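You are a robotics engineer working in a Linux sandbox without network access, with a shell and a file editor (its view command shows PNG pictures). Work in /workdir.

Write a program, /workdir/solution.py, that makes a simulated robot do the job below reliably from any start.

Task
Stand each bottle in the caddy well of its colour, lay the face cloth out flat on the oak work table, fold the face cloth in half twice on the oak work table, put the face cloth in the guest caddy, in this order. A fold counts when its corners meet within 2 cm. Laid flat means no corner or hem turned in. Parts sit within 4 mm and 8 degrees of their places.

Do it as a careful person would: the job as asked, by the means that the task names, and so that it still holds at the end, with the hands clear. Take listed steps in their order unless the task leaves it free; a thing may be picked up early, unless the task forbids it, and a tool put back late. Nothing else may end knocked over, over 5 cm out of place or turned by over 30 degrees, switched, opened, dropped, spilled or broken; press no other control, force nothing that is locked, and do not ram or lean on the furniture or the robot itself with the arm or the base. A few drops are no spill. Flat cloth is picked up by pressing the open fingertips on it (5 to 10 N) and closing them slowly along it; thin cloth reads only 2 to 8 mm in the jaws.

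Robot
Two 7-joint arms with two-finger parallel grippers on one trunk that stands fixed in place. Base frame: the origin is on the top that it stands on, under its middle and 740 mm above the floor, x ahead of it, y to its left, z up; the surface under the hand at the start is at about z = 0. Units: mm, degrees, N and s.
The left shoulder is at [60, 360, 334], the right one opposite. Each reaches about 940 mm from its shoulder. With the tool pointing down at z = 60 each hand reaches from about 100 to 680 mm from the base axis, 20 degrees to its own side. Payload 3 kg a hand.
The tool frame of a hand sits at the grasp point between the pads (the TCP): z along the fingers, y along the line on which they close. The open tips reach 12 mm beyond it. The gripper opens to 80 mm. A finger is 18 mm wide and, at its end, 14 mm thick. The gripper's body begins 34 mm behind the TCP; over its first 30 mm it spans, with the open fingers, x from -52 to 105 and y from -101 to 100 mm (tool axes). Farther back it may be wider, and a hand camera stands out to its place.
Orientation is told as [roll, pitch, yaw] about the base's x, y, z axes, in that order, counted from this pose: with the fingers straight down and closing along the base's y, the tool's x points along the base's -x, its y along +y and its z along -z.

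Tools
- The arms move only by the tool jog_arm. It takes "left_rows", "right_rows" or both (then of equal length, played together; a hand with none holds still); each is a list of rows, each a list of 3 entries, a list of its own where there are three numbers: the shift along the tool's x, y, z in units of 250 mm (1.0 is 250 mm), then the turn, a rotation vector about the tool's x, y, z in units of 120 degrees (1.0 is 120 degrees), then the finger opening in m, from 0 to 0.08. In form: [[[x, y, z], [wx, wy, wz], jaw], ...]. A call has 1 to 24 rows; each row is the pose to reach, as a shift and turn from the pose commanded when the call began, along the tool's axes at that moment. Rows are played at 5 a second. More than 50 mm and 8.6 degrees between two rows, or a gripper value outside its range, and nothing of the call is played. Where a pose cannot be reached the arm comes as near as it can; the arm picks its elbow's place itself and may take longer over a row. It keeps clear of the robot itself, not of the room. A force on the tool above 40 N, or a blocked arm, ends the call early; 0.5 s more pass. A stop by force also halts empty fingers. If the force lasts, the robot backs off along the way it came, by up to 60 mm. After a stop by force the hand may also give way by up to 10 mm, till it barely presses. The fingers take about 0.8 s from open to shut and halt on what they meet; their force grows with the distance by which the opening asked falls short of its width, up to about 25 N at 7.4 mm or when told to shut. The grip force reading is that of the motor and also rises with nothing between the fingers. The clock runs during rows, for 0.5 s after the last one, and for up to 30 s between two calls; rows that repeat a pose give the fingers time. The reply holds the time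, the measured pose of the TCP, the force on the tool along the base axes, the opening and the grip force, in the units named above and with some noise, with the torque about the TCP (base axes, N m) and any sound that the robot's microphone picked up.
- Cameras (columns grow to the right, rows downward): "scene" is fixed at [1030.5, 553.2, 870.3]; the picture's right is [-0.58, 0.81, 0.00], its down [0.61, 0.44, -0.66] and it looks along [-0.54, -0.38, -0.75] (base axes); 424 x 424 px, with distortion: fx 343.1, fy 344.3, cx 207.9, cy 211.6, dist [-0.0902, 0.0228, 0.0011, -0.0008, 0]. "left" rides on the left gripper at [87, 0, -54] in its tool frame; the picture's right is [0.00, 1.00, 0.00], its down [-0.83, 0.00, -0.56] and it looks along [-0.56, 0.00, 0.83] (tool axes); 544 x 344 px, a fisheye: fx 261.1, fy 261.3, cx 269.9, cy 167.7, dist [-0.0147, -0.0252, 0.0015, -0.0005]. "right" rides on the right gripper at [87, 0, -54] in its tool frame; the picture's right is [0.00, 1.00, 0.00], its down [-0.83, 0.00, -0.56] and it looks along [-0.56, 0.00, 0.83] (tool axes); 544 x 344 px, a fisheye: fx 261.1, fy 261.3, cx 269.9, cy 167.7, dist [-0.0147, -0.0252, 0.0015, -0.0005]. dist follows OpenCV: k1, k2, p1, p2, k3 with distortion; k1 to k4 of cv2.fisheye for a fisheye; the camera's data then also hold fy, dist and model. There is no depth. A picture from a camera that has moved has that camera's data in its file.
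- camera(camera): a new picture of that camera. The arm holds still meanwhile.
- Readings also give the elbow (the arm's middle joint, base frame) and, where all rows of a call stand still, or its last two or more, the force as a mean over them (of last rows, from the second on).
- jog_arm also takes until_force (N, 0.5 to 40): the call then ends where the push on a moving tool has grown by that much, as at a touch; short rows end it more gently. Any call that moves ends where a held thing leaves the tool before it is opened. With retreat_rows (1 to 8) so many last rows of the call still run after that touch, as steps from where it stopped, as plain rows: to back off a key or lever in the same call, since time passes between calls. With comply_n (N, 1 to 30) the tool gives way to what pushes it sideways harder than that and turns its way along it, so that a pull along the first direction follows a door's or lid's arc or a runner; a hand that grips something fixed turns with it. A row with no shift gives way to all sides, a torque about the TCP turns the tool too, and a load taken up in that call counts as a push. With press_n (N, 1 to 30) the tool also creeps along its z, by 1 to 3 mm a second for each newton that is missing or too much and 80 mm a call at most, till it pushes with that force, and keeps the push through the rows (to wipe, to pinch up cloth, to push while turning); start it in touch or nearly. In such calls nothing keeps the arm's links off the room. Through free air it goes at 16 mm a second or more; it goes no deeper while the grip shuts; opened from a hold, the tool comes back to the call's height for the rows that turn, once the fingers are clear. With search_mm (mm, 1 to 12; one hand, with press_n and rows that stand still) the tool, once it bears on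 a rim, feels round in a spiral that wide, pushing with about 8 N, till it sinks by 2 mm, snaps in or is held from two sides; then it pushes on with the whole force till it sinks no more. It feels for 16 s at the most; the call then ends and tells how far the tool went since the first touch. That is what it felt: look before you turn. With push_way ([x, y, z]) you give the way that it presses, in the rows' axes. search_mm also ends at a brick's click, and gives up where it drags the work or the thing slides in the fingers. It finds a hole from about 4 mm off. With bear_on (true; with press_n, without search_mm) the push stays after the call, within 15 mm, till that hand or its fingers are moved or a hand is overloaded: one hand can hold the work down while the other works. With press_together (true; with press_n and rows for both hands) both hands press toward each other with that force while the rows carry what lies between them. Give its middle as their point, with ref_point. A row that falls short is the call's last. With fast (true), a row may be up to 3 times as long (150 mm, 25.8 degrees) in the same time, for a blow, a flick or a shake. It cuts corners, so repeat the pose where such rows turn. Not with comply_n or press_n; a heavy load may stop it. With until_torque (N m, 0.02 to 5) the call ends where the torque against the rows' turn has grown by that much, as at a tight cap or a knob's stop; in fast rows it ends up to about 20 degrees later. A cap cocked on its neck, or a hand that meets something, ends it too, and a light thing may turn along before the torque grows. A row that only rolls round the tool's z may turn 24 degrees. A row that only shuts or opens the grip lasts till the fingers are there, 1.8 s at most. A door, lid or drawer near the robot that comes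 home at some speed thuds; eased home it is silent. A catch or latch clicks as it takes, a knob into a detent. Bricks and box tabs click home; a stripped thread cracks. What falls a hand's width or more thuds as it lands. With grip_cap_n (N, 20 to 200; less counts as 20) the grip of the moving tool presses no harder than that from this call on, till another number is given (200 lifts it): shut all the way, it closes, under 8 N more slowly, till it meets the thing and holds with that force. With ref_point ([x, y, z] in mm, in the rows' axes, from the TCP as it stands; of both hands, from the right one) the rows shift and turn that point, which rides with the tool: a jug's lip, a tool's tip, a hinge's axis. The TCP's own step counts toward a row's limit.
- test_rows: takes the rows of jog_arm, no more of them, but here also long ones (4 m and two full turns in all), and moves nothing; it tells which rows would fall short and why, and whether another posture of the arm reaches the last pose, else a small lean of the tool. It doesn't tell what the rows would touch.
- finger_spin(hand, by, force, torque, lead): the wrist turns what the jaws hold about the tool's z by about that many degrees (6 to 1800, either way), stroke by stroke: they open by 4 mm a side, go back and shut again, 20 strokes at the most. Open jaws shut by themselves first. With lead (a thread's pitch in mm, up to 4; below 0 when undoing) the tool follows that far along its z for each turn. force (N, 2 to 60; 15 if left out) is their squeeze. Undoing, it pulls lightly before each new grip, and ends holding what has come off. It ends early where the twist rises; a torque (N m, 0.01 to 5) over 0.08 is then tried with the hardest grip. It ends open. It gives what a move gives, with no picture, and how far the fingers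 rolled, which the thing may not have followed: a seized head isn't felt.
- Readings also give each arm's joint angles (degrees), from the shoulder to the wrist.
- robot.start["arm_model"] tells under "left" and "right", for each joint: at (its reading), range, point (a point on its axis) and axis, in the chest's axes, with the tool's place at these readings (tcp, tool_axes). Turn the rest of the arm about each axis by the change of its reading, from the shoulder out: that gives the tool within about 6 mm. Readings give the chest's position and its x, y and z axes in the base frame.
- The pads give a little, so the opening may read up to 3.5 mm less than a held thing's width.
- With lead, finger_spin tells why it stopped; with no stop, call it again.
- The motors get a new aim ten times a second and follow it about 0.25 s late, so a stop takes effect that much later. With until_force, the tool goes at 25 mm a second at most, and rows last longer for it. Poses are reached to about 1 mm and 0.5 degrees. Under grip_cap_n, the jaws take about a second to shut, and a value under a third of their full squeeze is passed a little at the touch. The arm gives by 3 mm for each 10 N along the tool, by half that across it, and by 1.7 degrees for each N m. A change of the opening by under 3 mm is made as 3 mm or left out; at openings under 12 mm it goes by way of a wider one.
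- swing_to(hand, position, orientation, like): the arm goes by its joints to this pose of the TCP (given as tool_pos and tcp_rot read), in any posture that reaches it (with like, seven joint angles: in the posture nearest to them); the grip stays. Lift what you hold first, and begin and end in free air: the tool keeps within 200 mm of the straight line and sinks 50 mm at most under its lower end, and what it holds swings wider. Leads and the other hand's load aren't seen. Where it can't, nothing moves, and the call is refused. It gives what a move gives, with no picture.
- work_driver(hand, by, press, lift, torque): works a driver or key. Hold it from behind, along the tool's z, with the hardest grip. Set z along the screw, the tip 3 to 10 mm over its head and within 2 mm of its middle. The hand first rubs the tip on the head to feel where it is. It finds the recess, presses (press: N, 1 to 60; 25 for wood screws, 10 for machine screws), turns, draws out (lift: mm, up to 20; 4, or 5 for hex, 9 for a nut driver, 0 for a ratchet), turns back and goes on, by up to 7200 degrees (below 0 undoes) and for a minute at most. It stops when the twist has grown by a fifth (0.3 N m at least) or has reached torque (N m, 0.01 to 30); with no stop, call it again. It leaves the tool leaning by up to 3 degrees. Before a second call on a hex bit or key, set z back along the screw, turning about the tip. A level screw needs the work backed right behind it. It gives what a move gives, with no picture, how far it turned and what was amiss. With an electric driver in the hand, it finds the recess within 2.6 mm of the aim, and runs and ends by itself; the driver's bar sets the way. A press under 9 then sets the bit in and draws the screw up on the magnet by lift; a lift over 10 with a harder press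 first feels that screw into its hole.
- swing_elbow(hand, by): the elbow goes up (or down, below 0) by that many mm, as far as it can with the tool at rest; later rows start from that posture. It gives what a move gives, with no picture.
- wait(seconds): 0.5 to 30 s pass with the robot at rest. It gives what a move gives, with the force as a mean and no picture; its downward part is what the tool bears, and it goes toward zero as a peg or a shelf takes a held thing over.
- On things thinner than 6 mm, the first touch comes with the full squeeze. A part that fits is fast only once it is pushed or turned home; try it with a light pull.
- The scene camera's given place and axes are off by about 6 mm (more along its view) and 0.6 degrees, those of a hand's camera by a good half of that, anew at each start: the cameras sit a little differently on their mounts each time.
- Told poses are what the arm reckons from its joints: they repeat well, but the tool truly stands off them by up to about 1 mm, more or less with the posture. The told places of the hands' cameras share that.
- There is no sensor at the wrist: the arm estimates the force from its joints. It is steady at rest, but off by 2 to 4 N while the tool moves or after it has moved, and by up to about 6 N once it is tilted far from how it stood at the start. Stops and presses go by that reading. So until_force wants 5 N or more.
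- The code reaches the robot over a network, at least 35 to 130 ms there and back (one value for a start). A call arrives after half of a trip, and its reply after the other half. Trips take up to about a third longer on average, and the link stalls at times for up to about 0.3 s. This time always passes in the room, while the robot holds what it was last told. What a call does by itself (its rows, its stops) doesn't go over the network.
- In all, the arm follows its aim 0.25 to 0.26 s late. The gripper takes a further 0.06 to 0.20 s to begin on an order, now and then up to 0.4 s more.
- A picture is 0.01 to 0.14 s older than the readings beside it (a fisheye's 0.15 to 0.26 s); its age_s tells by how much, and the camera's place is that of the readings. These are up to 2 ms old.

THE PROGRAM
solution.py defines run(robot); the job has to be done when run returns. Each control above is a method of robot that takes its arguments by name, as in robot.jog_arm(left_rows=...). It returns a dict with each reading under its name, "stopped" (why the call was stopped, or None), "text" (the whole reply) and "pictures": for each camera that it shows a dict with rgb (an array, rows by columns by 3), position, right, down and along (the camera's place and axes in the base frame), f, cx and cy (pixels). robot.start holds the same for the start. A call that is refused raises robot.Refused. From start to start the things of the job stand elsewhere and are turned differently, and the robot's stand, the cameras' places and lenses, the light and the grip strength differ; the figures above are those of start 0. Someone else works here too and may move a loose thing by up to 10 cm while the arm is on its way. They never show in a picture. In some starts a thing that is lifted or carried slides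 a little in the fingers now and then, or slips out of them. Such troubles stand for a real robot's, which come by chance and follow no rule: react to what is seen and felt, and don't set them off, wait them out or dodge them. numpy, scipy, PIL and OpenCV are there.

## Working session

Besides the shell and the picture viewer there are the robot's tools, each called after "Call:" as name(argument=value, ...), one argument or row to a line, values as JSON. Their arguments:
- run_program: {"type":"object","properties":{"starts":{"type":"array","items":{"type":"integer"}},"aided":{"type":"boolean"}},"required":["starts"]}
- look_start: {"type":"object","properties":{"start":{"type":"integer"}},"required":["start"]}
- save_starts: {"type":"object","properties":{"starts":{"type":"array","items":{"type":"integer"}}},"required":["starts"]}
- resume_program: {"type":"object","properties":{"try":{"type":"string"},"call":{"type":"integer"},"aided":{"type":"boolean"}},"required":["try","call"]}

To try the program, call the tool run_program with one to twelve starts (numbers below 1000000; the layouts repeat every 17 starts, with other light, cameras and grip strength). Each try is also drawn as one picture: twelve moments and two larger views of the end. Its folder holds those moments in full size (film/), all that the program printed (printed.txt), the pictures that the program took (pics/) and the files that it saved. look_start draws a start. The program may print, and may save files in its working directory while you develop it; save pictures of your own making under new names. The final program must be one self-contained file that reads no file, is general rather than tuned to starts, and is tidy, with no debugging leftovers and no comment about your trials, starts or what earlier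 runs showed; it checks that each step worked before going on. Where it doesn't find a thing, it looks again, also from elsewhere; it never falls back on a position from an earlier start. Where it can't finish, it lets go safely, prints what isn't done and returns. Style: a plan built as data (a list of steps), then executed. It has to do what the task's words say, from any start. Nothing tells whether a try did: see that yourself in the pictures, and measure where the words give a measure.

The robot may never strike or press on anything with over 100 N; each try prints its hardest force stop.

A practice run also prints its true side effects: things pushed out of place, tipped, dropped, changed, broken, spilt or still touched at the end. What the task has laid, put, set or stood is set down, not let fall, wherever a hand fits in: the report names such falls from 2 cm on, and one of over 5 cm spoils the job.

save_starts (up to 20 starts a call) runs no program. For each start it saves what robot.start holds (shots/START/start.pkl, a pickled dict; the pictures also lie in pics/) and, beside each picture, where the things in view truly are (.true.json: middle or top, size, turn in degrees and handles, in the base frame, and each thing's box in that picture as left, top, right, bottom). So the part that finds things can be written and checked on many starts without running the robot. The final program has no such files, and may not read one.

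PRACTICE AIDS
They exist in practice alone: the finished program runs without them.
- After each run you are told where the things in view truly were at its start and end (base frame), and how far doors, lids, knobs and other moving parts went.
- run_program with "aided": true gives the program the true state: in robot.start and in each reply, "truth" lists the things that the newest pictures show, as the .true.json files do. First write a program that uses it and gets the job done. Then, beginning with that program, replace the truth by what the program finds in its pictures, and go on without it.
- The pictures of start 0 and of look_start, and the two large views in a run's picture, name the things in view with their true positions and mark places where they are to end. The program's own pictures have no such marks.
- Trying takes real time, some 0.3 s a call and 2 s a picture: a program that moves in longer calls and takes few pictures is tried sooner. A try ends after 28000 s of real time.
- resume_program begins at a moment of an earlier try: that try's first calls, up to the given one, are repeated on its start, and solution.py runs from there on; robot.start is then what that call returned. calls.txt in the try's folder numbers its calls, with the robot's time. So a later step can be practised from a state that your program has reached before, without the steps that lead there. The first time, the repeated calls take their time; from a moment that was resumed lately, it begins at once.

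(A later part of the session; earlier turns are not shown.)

Call:
run_program(
  starts=[418,401,341,340,358,354,301,303,305,307,309,306],
  aided=true,
)

```text
start 418: the program ran to its end; ended at 392 s after 192 calls; force stops 0; side effects: none; picture: runs/052_start418/film.png
truly, at the start (base frame, mm): after sun bottle middle [320.0, 273.0, 44.0], turned -98.0 degrees; bath foam bottle middle [408.0, 158.0, 44.0], turned -89.0 degrees; hand wash bottle middle [403.0, 367.0, 39.0], turned -107.0 degrees; bath salts bottle middle [328.0, 153.0, 37.0], turned -71.0 degrees; shampoo bottle middle [364.0, 215.0, 44.0], turned -62.0 degrees; face cloth middle [323.0, -108.0, 12.0], its own corners [[375.0, 8.0, 3.0], [290.0, 60.0, 3.0], [236.0, -223.0, 10.0], [356.0, -275.0, 3.0]], 43% lying open; oak work table top [303.0, -100.0, 0.0], turned -90.0 degrees; toiletries tray middle [364.0, 215.0, 6.0], turned -86.0 degrees; yellow t-shirt middle [591.0, -471.0, 32.0], its own corners (two of the hem, then the upper outer ends) [[512.0, -476.0, 1.0], [584.0, -467.0, 1.0], [640.0, -569.0, 1.0], [536.0, -394.0, 1.0]], the middle of its top edge [675.0, -493.0, 5.0], 20% lying open
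truly, at the end (base frame, mm): after sun bottle middle [446.0, -337.0, 44.0], turned -98.0 degrees; bath foam bottle middle [446.0, -381.0, 44.0], turned -90.0 degrees; hand wash bottle middle [446.0, -425.0, 44.0], turned -140.0 degrees; bath salts bottle middle [447.0, -469.0, 37.0], turned -66.0 degrees; shampoo bottle middle [446.0, -514.0, 44.0], turned -62.0 degrees; face cloth middle [291.0, -411.0, 19.0], its own corners [[217.0, -336.0, 8.0], [219.0, -343.0, 14.0], [218.0, -345.0, 21.0], [223.0, -347.0, 28.0]], 25% lying open; oak work table top [303.0, -100.0, 0.0], turned -90.0 degrees; guest caddy top [290.0, -425.0, 5.0], turned -90.0 degrees; guest caddy middle [328.0, -425.0, 14.0], turned -90.0 degrees; yellow t-shirt middle [591.0, -471.0, 32.0], its own corners (two of the hem, then the upper outer ends) [[512.0, -476.0, 1.0], [584.0, -467.0, 1.0], [640.0, -569.0, 1.0], [536.0, -394.0, 1.0]], the middle of its top edge [675.0, -493.0, 5.0], 20% lying open
The job is done.

start 401: the program ran to its end; ended at 385 s after 188 calls; force stops 0; side effects: none; picture: runs/052_start401/film.png
truly, at the start (base frame, mm): after sun bottle middle [320.0, 273.0, 44.0], turned -98.0 degrees; bath foam bottle middle [408.0, 158.0, 44.0], turned -89.0 degrees; hand wash bottle middle [403.0, 367.0, 39.0], turned -107.0 degrees; bath salts bottle middle [328.0, 153.0, 37.0], turned -71.0 degrees; shampoo bottle middle [364.0, 215.0, 44.0], turned -62.0 degrees; face cloth middle [323.0, -108.0, 12.0], its own corners [[375.0, 8.0, 3.0], [290.0, 60.0, 3.0], [236.0, -223.0, 10.0], [356.0, -275.0, 3.0]], 43% lying open; oak work table top [303.0, -100.0, 0.0], turned -90.0 degrees; guest caddy top [290.0, -425.0, 5.0], turned -90.0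 degrees; toiletries tray middle [364.0, 215.0, 6.0], turned -86.0 degrees
truly, at the end (base frame, mm): after sun bottle middle [446.0, -338.0, 44.0], turned -99.0 degrees; bath foam bottle middle [446.0, -381.0, 44.0], turned -90.0 degrees; hand wash bottle middle [447.0, -425.0, 44.0], turned -140.0 degrees; bath salts bottle middle [446.0, -469.0, 37.0], turned -72.0 degrees; shampoo bottle middle [447.0, -513.0, 44.0], turned -62.0 degrees; face cloth middle [288.0, -422.0, 20.0], its own corners [[211.0, -364.0, 8.0], [212.0, -358.0, 13.0], [210.0, -361.0, 18.0], [212.0, -367.0, 27.0]], 24% lying open; oak work table top [303.0, -100.0, 0.0], turned -90.0 degrees; guest caddy top [290.0, -425.0, 5.0], turned -90.0 degrees; guest caddy middle [328.0, -425.0, 14.0], turned -90.0 degrees; yellow t-shirt middle [591.0, -471.0, 32.0], its own corners (two of the hem, then the upper outer ends) [[512.0, -476.0, 1.0], [584.0, -467.0, 1.0], [640.0, -569.0, 1.0], [536.0, -394.0, 1.0]], the middle of its top edge [675.0, -493.0, 5.0], 20% lying open
The job is done.

start 341: the program ran to its end; ended at 1168 s after 567 calls; force stops 0; side effects: gc bath foam on the floor; picture: runs/052_start341/film.png
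truly, at the start (base frame, mm): after sun bottle middle [333.0, 292.0, 44.0], turned -104.0 degrees; bath foam bottle middle [408.0, 169.0, 44.0], turned -95.0 degrees; hand wash bottle middle [413.0, 289.0, 44.0], turned -86.0 degrees; bath salts bottle middle [328.0, 172.0, 37.0], turned -77.0 degrees; shampoo bottle middle [371.0, 231.0, 44.0], turned -68.0 degrees; face cloth middle [306.0, -154.0, 14.0], its own corners [[365.0, -41.0, 3.0], [281.0, 13.0, 3.0], [215.0, -264.0, 11.0], [313.0, -313.0, 35.0]], 41% lying open; oak work table top [303.0, -100.0, 0.0], turned -90.0 degrees; guest caddy top [291.0, -425.0, 5.0], turned -90.0 degrees; toiletries tray middle [371.0, 231.0, 6.0], turned -92.0 degrees; yellow t-shirt middle [591.0, -471.0, 32.0], its own corners (two of the hem, then the upper outer ends) [[512.0, -475.0, 1.0], [584.0, -467.0, 1.0], [640.0, -569.0, 1.0], [536.0, -394.0, 1.0]], the middle of its top edge [675.0, -493.0, 5.0], 20% lying open
truly, at the end (base frame, mm): after sun bottle middle [447.0, -338.0, 44.0], turned -104.0 degrees; hand wash bottle middle [446.0, -426.0, 44.0], turned -86.0 degrees; bath salts bottle middle [447.0, -470.0, 37.0], turned -79.0 degrees; shampoo bottle middle [447.0, -512.0, 44.0], turned -68.0 degrees; face cloth middle [306.0, -159.0, 12.0], its own corners [[370.0, -52.0, 3.0], [293.0, 8.0, 3.0], [210.0, -267.0, 11.0], [334.0, -306.0, 16.0]], 42% lying open; oak work table top [303.0, -100.0, 0.0], turned -90.0 degrees; guest caddy top [291.0, -425.0, 5.0], turned -90.0 degrees; guest caddy middle [328.0, -425.0, 14.0], turned -90.0 degrees; yellow t-shirt middle [591.0, -471.0, 32.0], its own corners (two of the hem, then the upper outer ends) [[512.0, -475.0, 1.0], [584.0, -467.0, 1.0], [640.0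, -569.0, 1.0], [536.0, -394.0, 1.0]], the middle of its top edge [675.0, -493.0, 5.0], 20% lying open
stand bottle 2 of 5 in its well: it slipped out of the fingers
stand bottle 5 of 5 in its well: it slipped out of the fingers
stand bottle 5 of 5 in its well: it slipped out of the fingers
stand bottle 5 of 5 in its well: the blue bottle is not where it was seen
stand bottle 5 of 5 in its well: the blue bottle is not where it was seen
stand bottle 5 of 5 in its well: the blue bottle is not where it was seen
stand bottle 5 of 5 in its well: the blue bottle is not where it was seen
stand bottle 5 of 5 in its well: the blue bottle is not where it was seen
stand bottle 5 of 5 in its well: the blue bottle is not where it was seen
stand bottle 5 of 5 in its well: the blue bottle is not where it was seen
stand bottle 5 of 5 in its well: the blue bottle is not where it was seen
stand bottle 5 of 5 in its well: the blue bottle is not where it was seen
stand bottle 5 of 5 in its well: the blue bottle is not where it was seen
stand bottle 5 of 5 in its well: the blue bottle is not where it was seen
stand bottle 5 of 5 in its well: the blue bottle is not where it was seen
stand bottle 5 of 5 in its well: the blue bottle is not where it was seen
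stand bottle 5 of 5 in its well: the blue bottle is not where it was seen
stand bottle 5 of 5 in its well: the blue bottle is not where it was seen
stand bottle 5 of 5 in its well: the blue bottle is not where it was seen
stand bottle 5 of 5 in its well: the blue bottle is not where it was seen
stand bottle 5 of 5 in its well: the blue bottle is not where it was seen
stand bottle 5 of 5 in its well: the blue bottle is not where it was seen
stand bottle 5 of 5 in its well: the blue bottle is not where it was seen
stand bottle 5 of 5 in its well: the blue bottle is not where it was seen
Stopped: no success with: stand bottle 5 of 5 in its well. Not done: stand bottle 5 of 5 in its well; look over the wells; find the cloth; lay the cloth out flat; fold the cloth in half; fold it in half again; slide it beside the caddy; put it in the caddy; square up its layers; take the hands clear.

start 340: the program ran to its end; ended at 377 s after 189 calls; force stops 0; side effects: none; picture: runs/052_start340/film.png
truly, at the start (base frame, mm): after sun bottle middle [363.0, 375.0, 44.0], turned -102.0 degrees; bath foam bottle middle [443.0, 255.0, 44.0], turned -93.0 degrees; hand wash bottle middle [504.0, 411.0, 39.0], turned 60.0 degrees; bath salts bottle middle [363.0, 255.0, 37.0], turned -75.0 degrees; shampoo bottle middle [403.0, 315.0, 44.0], turned -66.0 degrees; face cloth middle [416.0, -17.0, 12.0], its own corners [[471.0, 97.0, 3.0], [387.0, 151.0, 3.0], [327.0, -130.0, 10.0], [445.0, -185.0, 3.0]], 43% lying open; oak work table top [353.0, 0.0, 0.0], turned -90.0 degrees; guest caddy top [341.0, -325.0, 5.0], turned -90.0 degrees; toiletries tray middle [403.0, 315.0, 6.0], turned -90.0 degrees; yellow t-shirt middle [641.0, -371.0, 32.0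], its own corners (two of the hem, then the upper outer ends) [[562.0, -375.0, 1.0], [634.0, -367.0, 1.0], [690.0, -469.0, 1.0], [586.0, -294.0, 1.0]], the middle of its top edge [725.0, -393.0, 5.0], 20% lying open
truly, at the end (base frame, mm): after sun bottle middle [497.0, -236.0, 44.0], turned -135.0 degrees; bath foam bottle middle [497.0, -280.0, 44.0], turned -93.0 degrees; hand wash bottle middle [497.0, -324.0, 44.0], turned 23.0 degrees; bath salts bottle middle [497.0, -369.0, 37.0], turned -75.0 degrees; shampoo bottle middle [497.0, -413.0, 44.0], turned -66.0 degrees; face cloth middle [333.0, -320.0, 19.0], its own corners [[259.0, -256.0, 8.0], [261.0, -248.0, 16.0], [260.0, -255.0, 20.0], [263.0, -259.0, 28.0]], 25% lying open; oak work table top [353.0, 0.0, 0.0], turned -90.0 degrees; guest caddy top [341.0, -325.0, 5.0], turned -90.0 degrees; guest caddy middle [378.0, -325.0, 14.0], turned -90.0 degrees; yellow t-shirt middle [641.0, -371.0, 32.0], its own corners (two of the hem, then the upper outer ends) [[562.0, -375.0, 1.0], [634.0, -367.0, 1.0], [690.0, -469.0, 1.0], [586.0, -294.0, 1.0]], the middle of its top edge [725.0, -393.0, 5.0], 20% lying open; toiletries tray middle [403.0, 315.0, 6.0], turned -90.0 degrees
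The job is done.

start 358: the program ran to its end; ended at 355 s after 179 calls; force stops 0; side effects: none; picture: runs/052_start358/film.png
truly, at the start (base frame, mm): after sun bottle middle [333.0, 292.0, 44.0], turned -104.0 degrees; bath foam bottle middle [408.0, 169.0, 44.0], turned -95.0 degrees; hand wash bottle middle [413.0, 289.0, 44.0], turned -86.0 degrees; bath salts bottle middle [328.0, 172.0, 37.0], turned -77.0 degrees; shampoo bottle middle [371.0, 231.0, 44.0], turned -68.0 degrees; face cloth middle [306.0, -154.0, 14.0], its own corners [[365.0, -41.0, 3.0], [281.0, 13.0, 3.0], [215.0, -264.0, 11.0], [313.0, -313.0, 35.0]], 41% lying open; oak work table top [303.0, -100.0, 0.0], turned -90.0 degrees; guest caddy top [291.0, -425.0, 5.0], turned -90.0 degrees; toiletries tray middle [371.0, 231.0, 6.0], turned -92.0 degrees; yellow t-shirt middle [591.0, -471.0, 32.0], its own corners (two of the hem, then the upper outer ends) [[512.0, -475.0, 1.0], [584.0, -467.0, 1.0], [640.0, -569.0, 1.0], [536.0, -394.0, 1.0]], the middle of its top edge [675.0, -493.0, 5.0], 20% lying open
truly, at the end (base frame, mm): after sun bottle middle [447.0, -338.0, 44.0], turned -104.0 degrees; bath foam bottle middle [447.0, -381.0, 44.0], turned -95.0 degrees; hand wash bottle middle [446.0, -425.0, 44.0], turned -87.0 degrees; bath salts bottle middle [447.0, -470.0, 37.0], turned -78.0 degrees; shampoo bottle middle [447.0, -513.0, 44.0], turned -68.0 degrees; face cloth middle [289.0, -425.0, 19.0], its own corners [[216.0, -355.0, 8.0], [223.0, -353.0, 15.0], [216.0, -355.0, 19.0], [217.0, -363.0, 28.0]], 25% lying open; oak work table top [303.0, -100.0, 0.0], turned -90.0 degrees; guest caddy top [291.0, -425.0, 5.0], turned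 -90.0 degrees; guest caddy middle [328.0, -425.0, 14.0], turned -90.0 degrees; yellow t-shirt middle [591.0, -471.0, 32.0], its own corners (two of the hem, then the upper outer ends) [[512.0, -475.0, 1.0], [584.0, -467.0, 1.0], [640.0, -569.0, 1.0], [536.0, -394.0, 1.0]], the middle of its top edge [675.0, -493.0, 5.0], 20% lying open
The job is done.

start 354: the program ran to its end; ended at 387 s after 188 calls; force stops 0; side effects: none; picture: runs/052_start354/film.png
truly, at the start (base frame, mm): after sun bottle middle [325.0, 373.0, 44.0], turned -96.0 degrees; bath foam bottle middle [416.0, 261.0, 44.0], turned -87.0 degrees; hand wash bottle middle [432.0, 456.0, 39.0], turned 152.0 degrees; bath salts bottle middle [337.0, 253.0, 37.0], turned -69.0 degrees; shampoo bottle middle [371.0, 317.0, 44.0], turned -60.0 degrees; face cloth middle [378.0, -9.0, 12.0], its own corners [[415.0, 112.0, 3.0], [324.0, 153.0, 3.0], [307.0, -135.0, 10.0], [432.0, -171.0, 3.0]], 43% lying open; oak work table top [303.0, 0.0, 0.0], turned -90.0 degrees; guest caddy top [290.0, -325.0, 5.0], turned -90.0 degrees; toiletries tray middle [371.0, 317.0, 6.0], turned -84.0 degrees; case ring middle [587.0, -40.0, -170.0], turned -90.0 degrees
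truly, at the end (base frame, mm): after sun bottle middle [446.0, -237.0, 44.0], turned -130.0 degrees; bath foam bottle middle [446.0, -282.0, 44.0], turned -88.0 degrees; hand wash bottle middle [446.0, -324.0, 44.0], turned 104.0 degrees; bath salts bottle middle [447.0, -369.0, 37.0], turned -69.0 degrees; shampoo bottle middle [447.0, -414.0, 44.0], turned -61.0 degrees; face cloth middle [288.0, -323.0, 19.0], its own corners [[223.0, -251.0, 8.0], [229.0, -246.0, 15.0], [226.0, -248.0, 19.0], [222.0, -258.0, 27.0]], 24% lying open; oak work table top [303.0, 0.0, 0.0], turned -90.0 degrees; guest caddy top [290.0, -325.0, 5.0], turned -90.0 degrees; yellow t-shirt middle [591.0, -371.0, 32.0], its own corners (two of the hem, then the upper outer ends) [[512.0, -376.0, 1.0], [584.0, -367.0, 1.0], [640.0, -469.0, 1.0], [536.0, -294.0, 1.0]], the middle of its top edge [675.0, -393.0, 5.0], 20% lying open; guest caddy middle [328.0, -325.0, 14.0], turned -90.0 degrees; toiletries tray middle [371.0, 317.0, 6.0], turned -84.0 degrees
The job is done.

start 301: the program ran to its end; ended at 394 s after 192 calls; force stops 0; side effects: none; picture: runs/052_start301/film.png
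truly, at the start (base frame, mm): after sun bottle middle [325.0, 279.0, 44.0], turned -111.0 degrees; bath foam bottle middle [385.0, 148.0, 44.0], turned -102.0 degrees; hand wash bottle middle [438.0, 372.0, 39.0], turned 166.0 degrees; bath salts bottle middle [306.0, 161.0, 37.0], turned -84.0 degrees; shampoo bottle middle [355.0, 213.0, 44.0], turned -75.0 degrees; face cloth middle [327.0, -117.0, 12.0], its own corners [[385.0, -5.0, 3.0], [303.0, 51.0, 3.0], [234.0, -228.0, 10.0], [350.0, -286.0, 3.0]], 43% lying open; oak work table top [303.0, -100.0, 0.0], turned -90.0 degrees; guest caddy top [291.0, -425.0, 5.0], turned -90.0 degrees; toiletries tray middle [355.0, 213.0, 6.0], turned -99.0 degrees; yellow t-shirt middle [591.0, -471.0, 32.0], its own corners (two of the hem, then the upper outer ends) [[512.0, -475.0, 1.0], [584.0, -467.0, 1.0], [640.0, -569.0, 1.0], [536.0, -394.0, 1.0]], the middle of its top edge [675.0, -493.0, 5.0], 20% lying open
truly, at the end (base frame, mm): after sun bottle middle [445.0, -338.0, 44.0], turned -112.0 degrees; bath foam bottle middle [445.0, -381.0, 44.0], turned -103.0 degrees; hand wash bottle middle [446.0, -424.0, 44.0], turned 132.0 degrees; bath salts bottle middle [445.0, -469.0, 37.0], turned -84.0 degrees; shampoo bottle middle [446.0, -513.0, 44.0], turned -76.0 degrees; face cloth middle [287.0, -427.0, 19.0], its own corners [[218.0, -353.0, 8.0], [216.0, -354.0, 16.0], [216.0, -361.0, 21.0], [217.0, -363.0, 29.0]], 25% lying open; oak work table top [303.0, -100.0, 0.0], turned -90.0 degrees; guest caddy top [291.0, -425.0, 5.0], turned -90.0 degrees; guest caddy middle [328.0, -425.0, 14.0], turned -90.0 degrees; yellow t-shirt middle [591.0, -471.0, 32.0], its own corners (two of the hem, then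 the upper outer ends) [[512.0, -475.0, 1.0], [584.0, -467.0, 1.0], [640.0, -569.0, 1.0], [536.0, -394.0, 1.0]], the middle of its top edge [675.0, -493.0, 5.0], 20% lying open
The job is done.

start 303: the program ran to its end; ended at 365 s after 184 calls; force stops 0; side effects: none; picture: runs/052_start303/film.png
truly, at the start (base frame, mm): after sun bottle middle [325.0, 373.0, 44.0], turned -96.0 degrees; bath foam bottle middle [416.0, 261.0, 44.0], turned -87.0 degrees; hand wash bottle middle [432.0, 456.0, 39.0], turned 152.0 degrees; bath salts bottle middle [337.0, 253.0, 37.0], turned -69.0 degrees; shampoo bottle middle [371.0, 317.0, 44.0], turned -60.0 degrees; face cloth middle [378.0, -9.0, 12.0], its own corners [[415.0, 112.0, 3.0], [324.0, 153.0, 3.0], [307.0, -135.0, 10.0], [432.0, -171.0, 3.0]], 43% lying open; oak work table top [303.0, 0.0, 0.0], turned -90.0 degrees; guest caddy top [290.0, -325.0, 5.0], turned -90.0 degrees; toiletries tray middle [371.0, 317.0, 6.0], turned -84.0 degrees
truly, at the end (base frame, mm): after sun bottle middle [447.0, -237.0, 44.0], turned -97.0 degrees; bath foam bottle middle [446.0, -282.0, 44.0], turned -88.0 degrees; hand wash bottle middle [446.0, -325.0, 44.0], turned 105.0 degrees; bath salts bottle middle [447.0, -370.0, 37.0], turned -69.0 degrees; shampoo bottle middle [447.0, -414.0, 44.0], turned -61.0 degrees; face cloth middle [289.0, -313.0, 19.0], its own corners [[221.0, -234.0, 8.0], [221.0, -250.0, 16.0], [228.0, -237.0, 17.0], [215.0, -243.0, 27.0]], 26% lying open; oak work table top [303.0, 0.0, 0.0], turned -90.0 degrees; guest caddy top [290.0, -325.0, 5.0], turned -90.0 degrees; yellow t-shirt middle [591.0, -371.0, 32.0], its own corners (two of the hem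, then the upper outer ends) [[512.0, -376.0, 1.0], [584.0, -367.0, 1.0], [640.0, -469.0, 1.0], [536.0, -294.0, 1.0]], the middle of its top edge [675.0, -393.0, 5.0], 20% lying open; guest caddy middle [328.0, -325.0, 14.0], turned -90.0 degrees; toiletries tray middle [371.0, 317.0, 6.0], turned -84.0 degrees
The job is done.

start 305: the program ran to its end; ended at 392 s after 196 calls; force stops 0; side effects: none; picture: runs/052_start305/film.png
truly, at the start (base frame, mm): after sun bottle middle [306.0, 375.0, 44.0], turned -101.0 degrees; bath foam bottle middle [388.0, 257.0, 44.0], turned -92.0 degrees; hand wash bottle middle [454.0, 372.0, 39.0], turned -108.0 degrees; bath salts bottle middle [308.0, 255.0, 37.0], turned -74.0 degrees; shampoo bottle middle [347.0, 316.0, 44.0], turned -65.0 degrees; face cloth middle [375.0, -4.0, 12.0], its own corners [[428.0, 111.0, 3.0], [343.0, 164.0, 3.0], [288.0, -119.0, 10.0], [407.0, -172.0, 3.0]], 42% lying open; oak work table top [303.0, 0.0, 0.0], turned -90.0 degrees; guest caddy top [290.0, -325.0, 5.0], turned -90.0 degrees; toiletries tray middle [347.0, 316.0, 6.0], turned -89.0 degrees
truly, at the end (base frame, mm): after sun bottle middle [446.0, -238.0, 44.0], turned -101.0 degrees; bath foam bottle middle [445.0, -281.0, 44.0], turned -99.0 degrees; hand wash bottle middle [447.0, -325.0, 44.0], turned -142.0 degrees; bath salts bottle middle [447.0, -370.0, 37.0], turned -75.0 degrees; shampoo bottle middle [447.0, -413.0, 44.0], turned -64.0 degrees; face cloth middle [296.0, -328.0, 18.0], its own corners [[235.0, -250.0, 8.0], [236.0, -249.0, 16.0], [231.0, -252.0, 21.0], [232.0, -262.0, 28.0]], 26% lying open; oak work table top [303.0, 0.0, 0.0], turned -90.0 degrees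; guest caddy top [290.0, -325.0, 5.0], turned -90.0 degrees; yellow t-shirt middle [591.0, -371.0, 32.0], its own corners (two of the hem, then the upper outer ends) [[512.0, -376.0, 1.0], [584.0, -367.0, 1.0], [640.0, -469.0, 1.0], [536.0, -294.0, 1.0]], the middle of its top edge [675.0, -393.0, 5.0], 20% lying open; guest caddy middle [328.0, -325.0, 14.0], turned -90.0 degrees; toiletries tray middle [347.0, 316.0, 6.0], turned -89.0 degrees
stand bottle 2 of 5 in its well: it slipped out of the fingers
The job is done.

start 307: the program ran to its end; ended at 355 s after 172 calls; force stops 0; side effects: none; picture: runs/052_start307/film.png
truly, at the start (base frame, mm): after sun bottle middle [333.0, 292.0, 44.0], turned -104.0 degrees; bath foam bottle middle [408.0, 169.0, 44.0], turned -95.0 degrees; hand wash bottle middle [413.0, 289.0, 44.0], turned -86.0 degrees; bath salts bottle middle [328.0, 172.0, 37.0], turned -77.0 degrees; shampoo bottle middle [371.0, 231.0, 44.0], turned -68.0 degrees; face cloth middle [306.0, -154.0, 14.0], its own corners [[365.0, -41.0, 3.0], [281.0, 13.0, 3.0], [215.0, -264.0, 11.0], [313.0, -313.0, 35.0]], 41% lying open; oak work table top [303.0, -100.0, 0.0], turned -90.0 degrees; guest caddy top [291.0, -425.0, 5.0], turned -90.0 degrees; toiletries tray middle [371.0, 231.0, 6.0], turned -92.0 degrees
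truly, at the end (base frame, mm): after sun bottle middle [447.0, -337.0, 44.0], turned -104.0 degrees; bath foam bottle middle [446.0, -381.0, 44.0], turned -95.0 degrees; hand wash bottle middle [445.0, -426.0, 44.0], turned -86.0 degrees; bath salts bottle middle [447.0, -469.0, 37.0], turned -78.0 degrees; shampoo bottle middle [447.0, -512.0, 44.0], turned -68.0 degrees; face cloth middle [291.0, -431.0, 18.0], its own corners [[220.0, -356.0, 8.0], [226.0, -355.0, 17.0], [220.0, -360.0, 18.0], [220.0, -370.0, 28.0]], 26% lying open; oak work table top [303.0, -100.0, 0.0], turned -90.0 degrees; guest caddy top [291.0, -425.0, 5.0], turned -90.0 degrees; guest caddy middle [328.0, -425.0, 14.0], turned -90.0 degrees; yellow t-shirt middle [591.0, -471.0, 32.0], its own corners (two of the hem, then the upper outer ends) [[512.0, -475.0, 1.0], [584.0, -467.0, 1.0], [640.0, -569.0, 1.0], [536.0, -394.0, 1.0]], the middle of its top edge [675.0, -493.0, 5.0], 20% lying open
The job is done.

start 309: the program ran to its end; ended at 398 s after 198 calls; force stops 0; side effects: none; picture: runs/052_start309/film.png
truly, at the start (base frame, mm): after sun bottle middle [311.0, 320.0, 44.0], turned -100.0 degrees; bath foam bottle middle [396.0, 204.0, 44.0], turned -91.0 degrees; hand wash bottle middle [405.0, 411.0, 39.0], turned -153.0 degrees; bath salts bottle middle [316.0, 200.0, 37.0], turned -73.0 degrees; shampoo bottle middle [354.0, 262.0, 44.0], turned -64.0 degrees; face cloth middle [315.0, -39.0, 12.0], its own corners [[377.0, 72.0, 3.0], [297.0, 131.0, 3.0], [218.0, -146.0, 10.0], [332.0, -209.0, 3.0]], 42% lying open; oak work table top [303.0, -50.0, 0.0], turned -90.0 degrees; guest caddy top [291.0, -375.0, 5.0], turned -90.0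 degrees; toiletries tray middle [354.0, 262.0, 6.0], turned -88.0 degrees; yellow t-shirt middle [591.0, -421.0, 32.0], its own corners (two of the hem, then the upper outer ends) [[512.0, -425.0, 1.0], [584.0, -417.0, 1.0], [640.0, -519.0, 1.0], [536.0, -344.0, 1.0]], the middle of its top edge [675.0, -443.0, 5.0], 20% lying open
truly, at the end (base frame, mm): after sun bottle middle [445.0, -287.0, 44.0], turned -99.0 degrees; bath foam bottle middle [445.0, -331.0, 44.0], turned -91.0 degrees; hand wash bottle middle [446.0, -374.0, 44.0], turned 167.0 degrees; bath salts bottle middle [447.0, -420.0, 37.0], turned -72.0 degrees; shampoo bottle middle [446.0, -463.0, 44.0], turned -63.0 degrees; face cloth middle [284.0, -373.0, 18.0], its own corners [[209.0, -306.0, 8.0], [212.0, -300.0, 17.0], [209.0, -310.0, 20.0], [213.0, -313.0, 29.0]], 26% lying open; oak work table top [303.0, -50.0, 0.0], turned -90.0 degrees; guest caddy top [291.0, -375.0, 5.0], turned -90.0 degrees; guest caddy middle [328.0, -375.0, 14.0], turned -90.0 degrees; yellow t-shirt middle [591.0, -421.0, 32.0], its own corners (two of the hem, then the upper outer ends) [[512.0, -425.0, 1.0], [584.0, -417.0, 1.0], [640.0, -519.0, 1.0], [536.0, -344.0, 1.0]], the middle of its top edge [675.0, -443.0, 5.0], 20% lying open
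The job is done.

start 306: the program ran to its end; ended at 388 s after 187 calls; force stops 0; side effects: none; picture: runs/052_start306/film.png
truly, at the start (base frame, mm): after sun bottle middle [363.0, 375.0, 44.0], turned -102.0 degrees; bath foam bottle middle [443.0, 255.0, 44.0], turned -93.0 degrees; hand wash bottle middle [504.0, 411.0, 39.0], turned 60.0 degrees; bath salts bottle middle [363.0, 255.0, 37.0], turned -75.0 degrees; shampoo bottle middle [403.0, 315.0, 44.0], turned -66.0 degrees; face cloth middle [416.0, -17.0, 12.0], its own corners [[471.0, 97.0, 3.0], [387.0, 151.0, 3.0], [327.0, -131.0, 10.0], [445.0, -185.0, 3.0]], 43% lying open; oak work table top [353.0, 0.0, 0.0], turned -90.0 degrees; guest caddy top [340.0, -325.0, 5.0], turned -90.0 degrees; toiletries tray middle [403.0, 315.0, 6.0], turned -90.0 degrees; yellow t-shirt middle [641.0, -371.0, 32.0], its own corners (two of the hem, then the upper outer ends) [[562.0, -376.0, 1.0], [634.0, -367.0, 1.0], [690.0, -469.0, 1.0], [586.0, -294.0, 1.0]], the middle of its top edge [725.0, -393.0, 5.0], 20% lying open
truly, at the end (base frame, mm): after sun bottle middle [495.0, -237.0, 44.0], turned -136.0 degrees; bath foam bottle middle [496.0, -281.0, 44.0], turned -93.0 degrees; hand wash bottle middle [497.0, -324.0, 44.0], turned 22.0 degrees; bath salts bottle middle [496.0, -369.0, 37.0], turned -75.0 degrees; shampoo bottle middle [496.0, -413.0, 44.0], turned -66.0 degrees; face cloth middle [337.0, -327.0, 19.0], its own corners [[267.0, -250.0, 8.0], [268.0, -249.0, 14.0], [273.0, -253.0, 20.0], [273.0, -259.0, 29.0]], 25% lying open; oak work table top [353.0, 0.0, 0.0], turned -90.0 degrees; guest caddy top [340.0, -325.0, 5.0], turned -90.0 degrees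; guest caddy middle [378.0, -325.0, 14.0], turned -90.0 degrees; yellow t-shirt middle [641.0, -371.0, 32.0], its own corners (two of the hem, then the upper outer ends) [[562.0, -376.0, 1.0], [634.0, -367.0, 1.0], [690.0, -469.0, 1.0], [586.0, -294.0, 1.0]], the middle of its top edge [725.0, -393.0, 5.0], 20% lying open; toiletries tray middle [403.0, 315.0, 6.0], turned -90.0 degrees
The job is done.
```

```bash
cd /workdir; for d in runs/052*; do echo "== $d"; grep -E "\] (FOLD1|FOLD2|overhang|STOWED|LAG|stroke|SETBACK)" $d/log.txt | sed 's/^[^]]*] //; s/bay.*top/top/' | uniq | cut -c1-110; done
```

```text
== runs/052_start301
overhang 2.92 
FOLD1 [-1.  3. 14.] [-1. 13. 16.] | True 
overhang -5.03 
FOLD2 [-2.  4.  6.] [ 1.  2. 12.] [ 4. -2. 20.] 8 | True 
STOWED [-1. -2.  9.] [ -2. -12.  14.] [ -1. -17.  21.] 17 | True [-1.48 -5.9 ] mid [-4. -6.] top 43.0 
LAG [-1. -2.  9.] [ -2. -12.  14.] [ -1. -17.  21.] 17 | [ 0.5 13. ] 
stroke [0.  9.1] [3.0, 1.4, 7.6] 
LAG [-2. -1.  8.] [-2. -8. 13.] [ -1. -10.  21.] 10 | [2.  7.5] 
== runs/052_start303
overhang -0.51 
FOLD1 [ 3.  0. 14.] [10.  9.  8.] | True 
overhang 3.7 
FOLD2 [ 2.  1. 10.] [ 9.  6. 11.] [ 0. -2. 19.] 12 | True 
STOWED [  1. -19.  10.] [  7. -13.  12.] [ -5. -25.  18.] 25 | True [0.79 6.89] mid [0. 4.] top 42.0 
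LAG [  1. -19.  10.] [  7. -13.  12.] [ -5. -25.  18.] 25 | [ 0.  21.5] 
stroke [-0.06 20.15] [2.9, -1.3, 6.7] 
LAG [  0. -16.   8.] [ 7. -3.  9.] [-6. -9. 19.] 16 | [0. 5.] 
== runs/052_start305
SETBACK stand bottle 2 of 5 in its well it slipped out of the fingers 
overhang 4.16 
FOLD1 [-6.  4.  7.] [-10.  10.   4.] | True 
overhang -0.16 
FOLD2 [-6.  4.  6.] [-5.  7. 12.] [ 7.  2. 20.] 13 | True 
STOWED [2. 0. 8.] [-2. -3. 13.] [  5. -13.  21.] 14 | True [ 6.83 -5.29] mid [ 8. -5.] top 41.0 
LAG [2. 0. 8.] [-2. -3. 13.] [  5. -13.  21.] 14 | [11.  12.5] 
stroke [-9.    8.45] [-0.9, -0.6, 7.8] 
LAG [1. 1. 8.] [-4. -2. 13.] [ -3. -12.  20.] 14 | [ 5.5 13.5] 
== runs/052_start306
overhang 5.65 
FOLD1 [0. 3. 7.] [ 0. 14. 17.] | True 
overhang -3.72 
FOLD2 [0. 3. 5.] [ 4. -1. 12.] [ 7. -3. 22.] 9 | True 
STOWED [1. 1. 6.] [ 6. -3. 12.] [ 6. -9. 21.] 11 | True [1.73 0.25] mid [-3. -2.] top 41.0 
LAG [1. 1. 6.] [ 6. -3. 12.] [ 6. -9. 21.] 11 | [6.  7.5] 
LAG [1. 1. 6.] [ 6. -3. 12.] [ 6. -9. 21.] 11 | [8. 8.] 
== runs/052_start307
overhang 3.53 
FOLD1 [ 1.  7. 12.] [-5. 12. 15.] | True 
overhang -2.27 
FOLD2 [-1.  7.  7.] [-1.  9. 12.] [ 4.  2. 21.] 9 | True 
STOWED [6. 1. 9.] [ 0. -4. 10.] [  0. -14.  20.] 16 | True [-0.41 -4.99] mid [ 0. -6.] top 39.0 
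LAG [6. 1. 9.] [ 0. -4. 10.] [  0. -14.  20.] 16 | [ 2.  12.5] 
LAG [6. 1. 9.] [ 0. -4. 10.] [  0. -14.  20.] 16 | [ 1.5 12.5] 
== runs/052_start309
overhang 6.89 
FOLD1 [ 4.  5. 14.] [-7. 14. 15.] | True 
overhang -5.7 
FOLD2 [2. 6. 7.] [ 0.  6. 13.] [10.  3. 21.] 10 | True 
STOWED [ 3.  5. 10.] [ 0. -5. 12.] [ 6. -9. 21.] 14 | True [-5.38 -1.7 ] mid [-6. -1.] top 38.0 
LAG [ 3.  5. 10.] [ 0. -5. 12.] [ 6. -9. 21.] 14 | [ 5. 14.] 
stroke [-2.96 10.41] [2.1, 0.9, 5.4] 
LAG [3. 6. 9.] [ 0. -4. 12.] [ 4. -7. 21.] 13 | [ 4.5 11.5] 
== runs/052_start340
overhang 3.16 
FOLD1 [ 1.  5. 13.] [-4. 13. 15.] | True 
overhang -5.34 
FOLD2 [0. 6. 7.] [ 2.  5. 13.] [ 6.  2. 23.] 7 | True 
STOWED [2. 8. 8.] [ 1.  1. 12.] [ 4. -3. 20.] 11 | True [-3.94  7.68] mid [-8.  5.] top 43.0 
LAG [2. 8. 8.] [ 1.  1. 12.] [ 4. -3. 20.] 11 | [4.5 8.5] 
== runs/052_start341
SETBACK stand bottle 2 of 5 in its well it slipped out of the fingers 
SETBACK stand bottle 5 of 5 in its well it slipped out of the fingers 
SETBACK stand bottle 5 of 5 in its well the blue bottle is not where it was seen 
== runs/052_start354
overhang 3.24 
FOLD1 [ 4.  5. 14.] [-1. 11. 17.] | True 
overhang -1.47 
FOLD2 [3. 5. 6.] [ 5.  8. 11.] [ 8.  3. 21.] 9 | True 
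STOWED [6. 5. 7.] [ 3.  3. 11.] [-1. -7. 19.] 14 | True [1.21 6.13] mid [-2.  2.] top 43.0 
LAG [6. 5. 7.] [ 3.  3. 11.] [-1. -7. 19.] 14 | [ 0. 11.] 
== runs/052_start358
overhang 1.36 
FOLD1 [2. 9. 9.] [-4. 12. 15.] | True 
overhang -0.4 
FOLD2 [2. 9. 5.] [ 1. 10. 10.] [ 5.  5. 20.] 10 | True 
STOWED [7. 2. 7.] [ 0.  0. 11.] [ 1. -8. 20.] 12 | True [-0.98  2.66] mid [-2.  0.] top 42.0 
LAG [7. 2. 7.] [ 0.  0. 11.] [ 1. -8. 20.] 12 | [1.5 7. ] 
== runs/052_start401
overhang 3.66 
FOLD1 [-1.  6.  7.] [-4. 12. 16.] | True 
overhang -3.87 
FOLD2 [1. 7. 5.] [ 1.  6. 11.] [ 8.  1. 21.] 9 | True 
STOWED [1. 6. 5.] [-1.  3. 10.] [ 1. -3. 19.] 9 | True [-2.25  4.74] mid [-2.  3.] top 42.0 
LAG [1. 6. 5.] [-1.  3. 10.] [ 1. -3. 19.] 9 | [3.5 6. ] 
LAG [1. 6. 5.] [-1.  3. 10.] [ 1. -3. 19.] 9 | [3. 6.] 
== runs/052_start418
overhang 1.97 
FOLD1 [-1.  2.  6.] [-3. 11.  6.] | True 
overhang -2.24 
FOLD2 [-1.  2.  6.] [ 1. -2. 12.] [ 9. -5. 19.] 12 | True 
STOWED [  2. -10.   7.] [  0. -21.  12.] [  7. -27.  18.] 28 | True [-2.33  7.83] mid [1. 5.] top 46.0 
LAG [  2. -10.   7.] [  0. -21.  12.] [  7. -27.  18.] 28 | [ 7.5 24.5] 
stroke [-5.45 24.06] [-0.2, -1.3, 6.6] 
LAG [ 2. -7.  6.] [ 1. -9. 13.] [  6. -11.  20.] 13 | [7.5 9. ] 
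```

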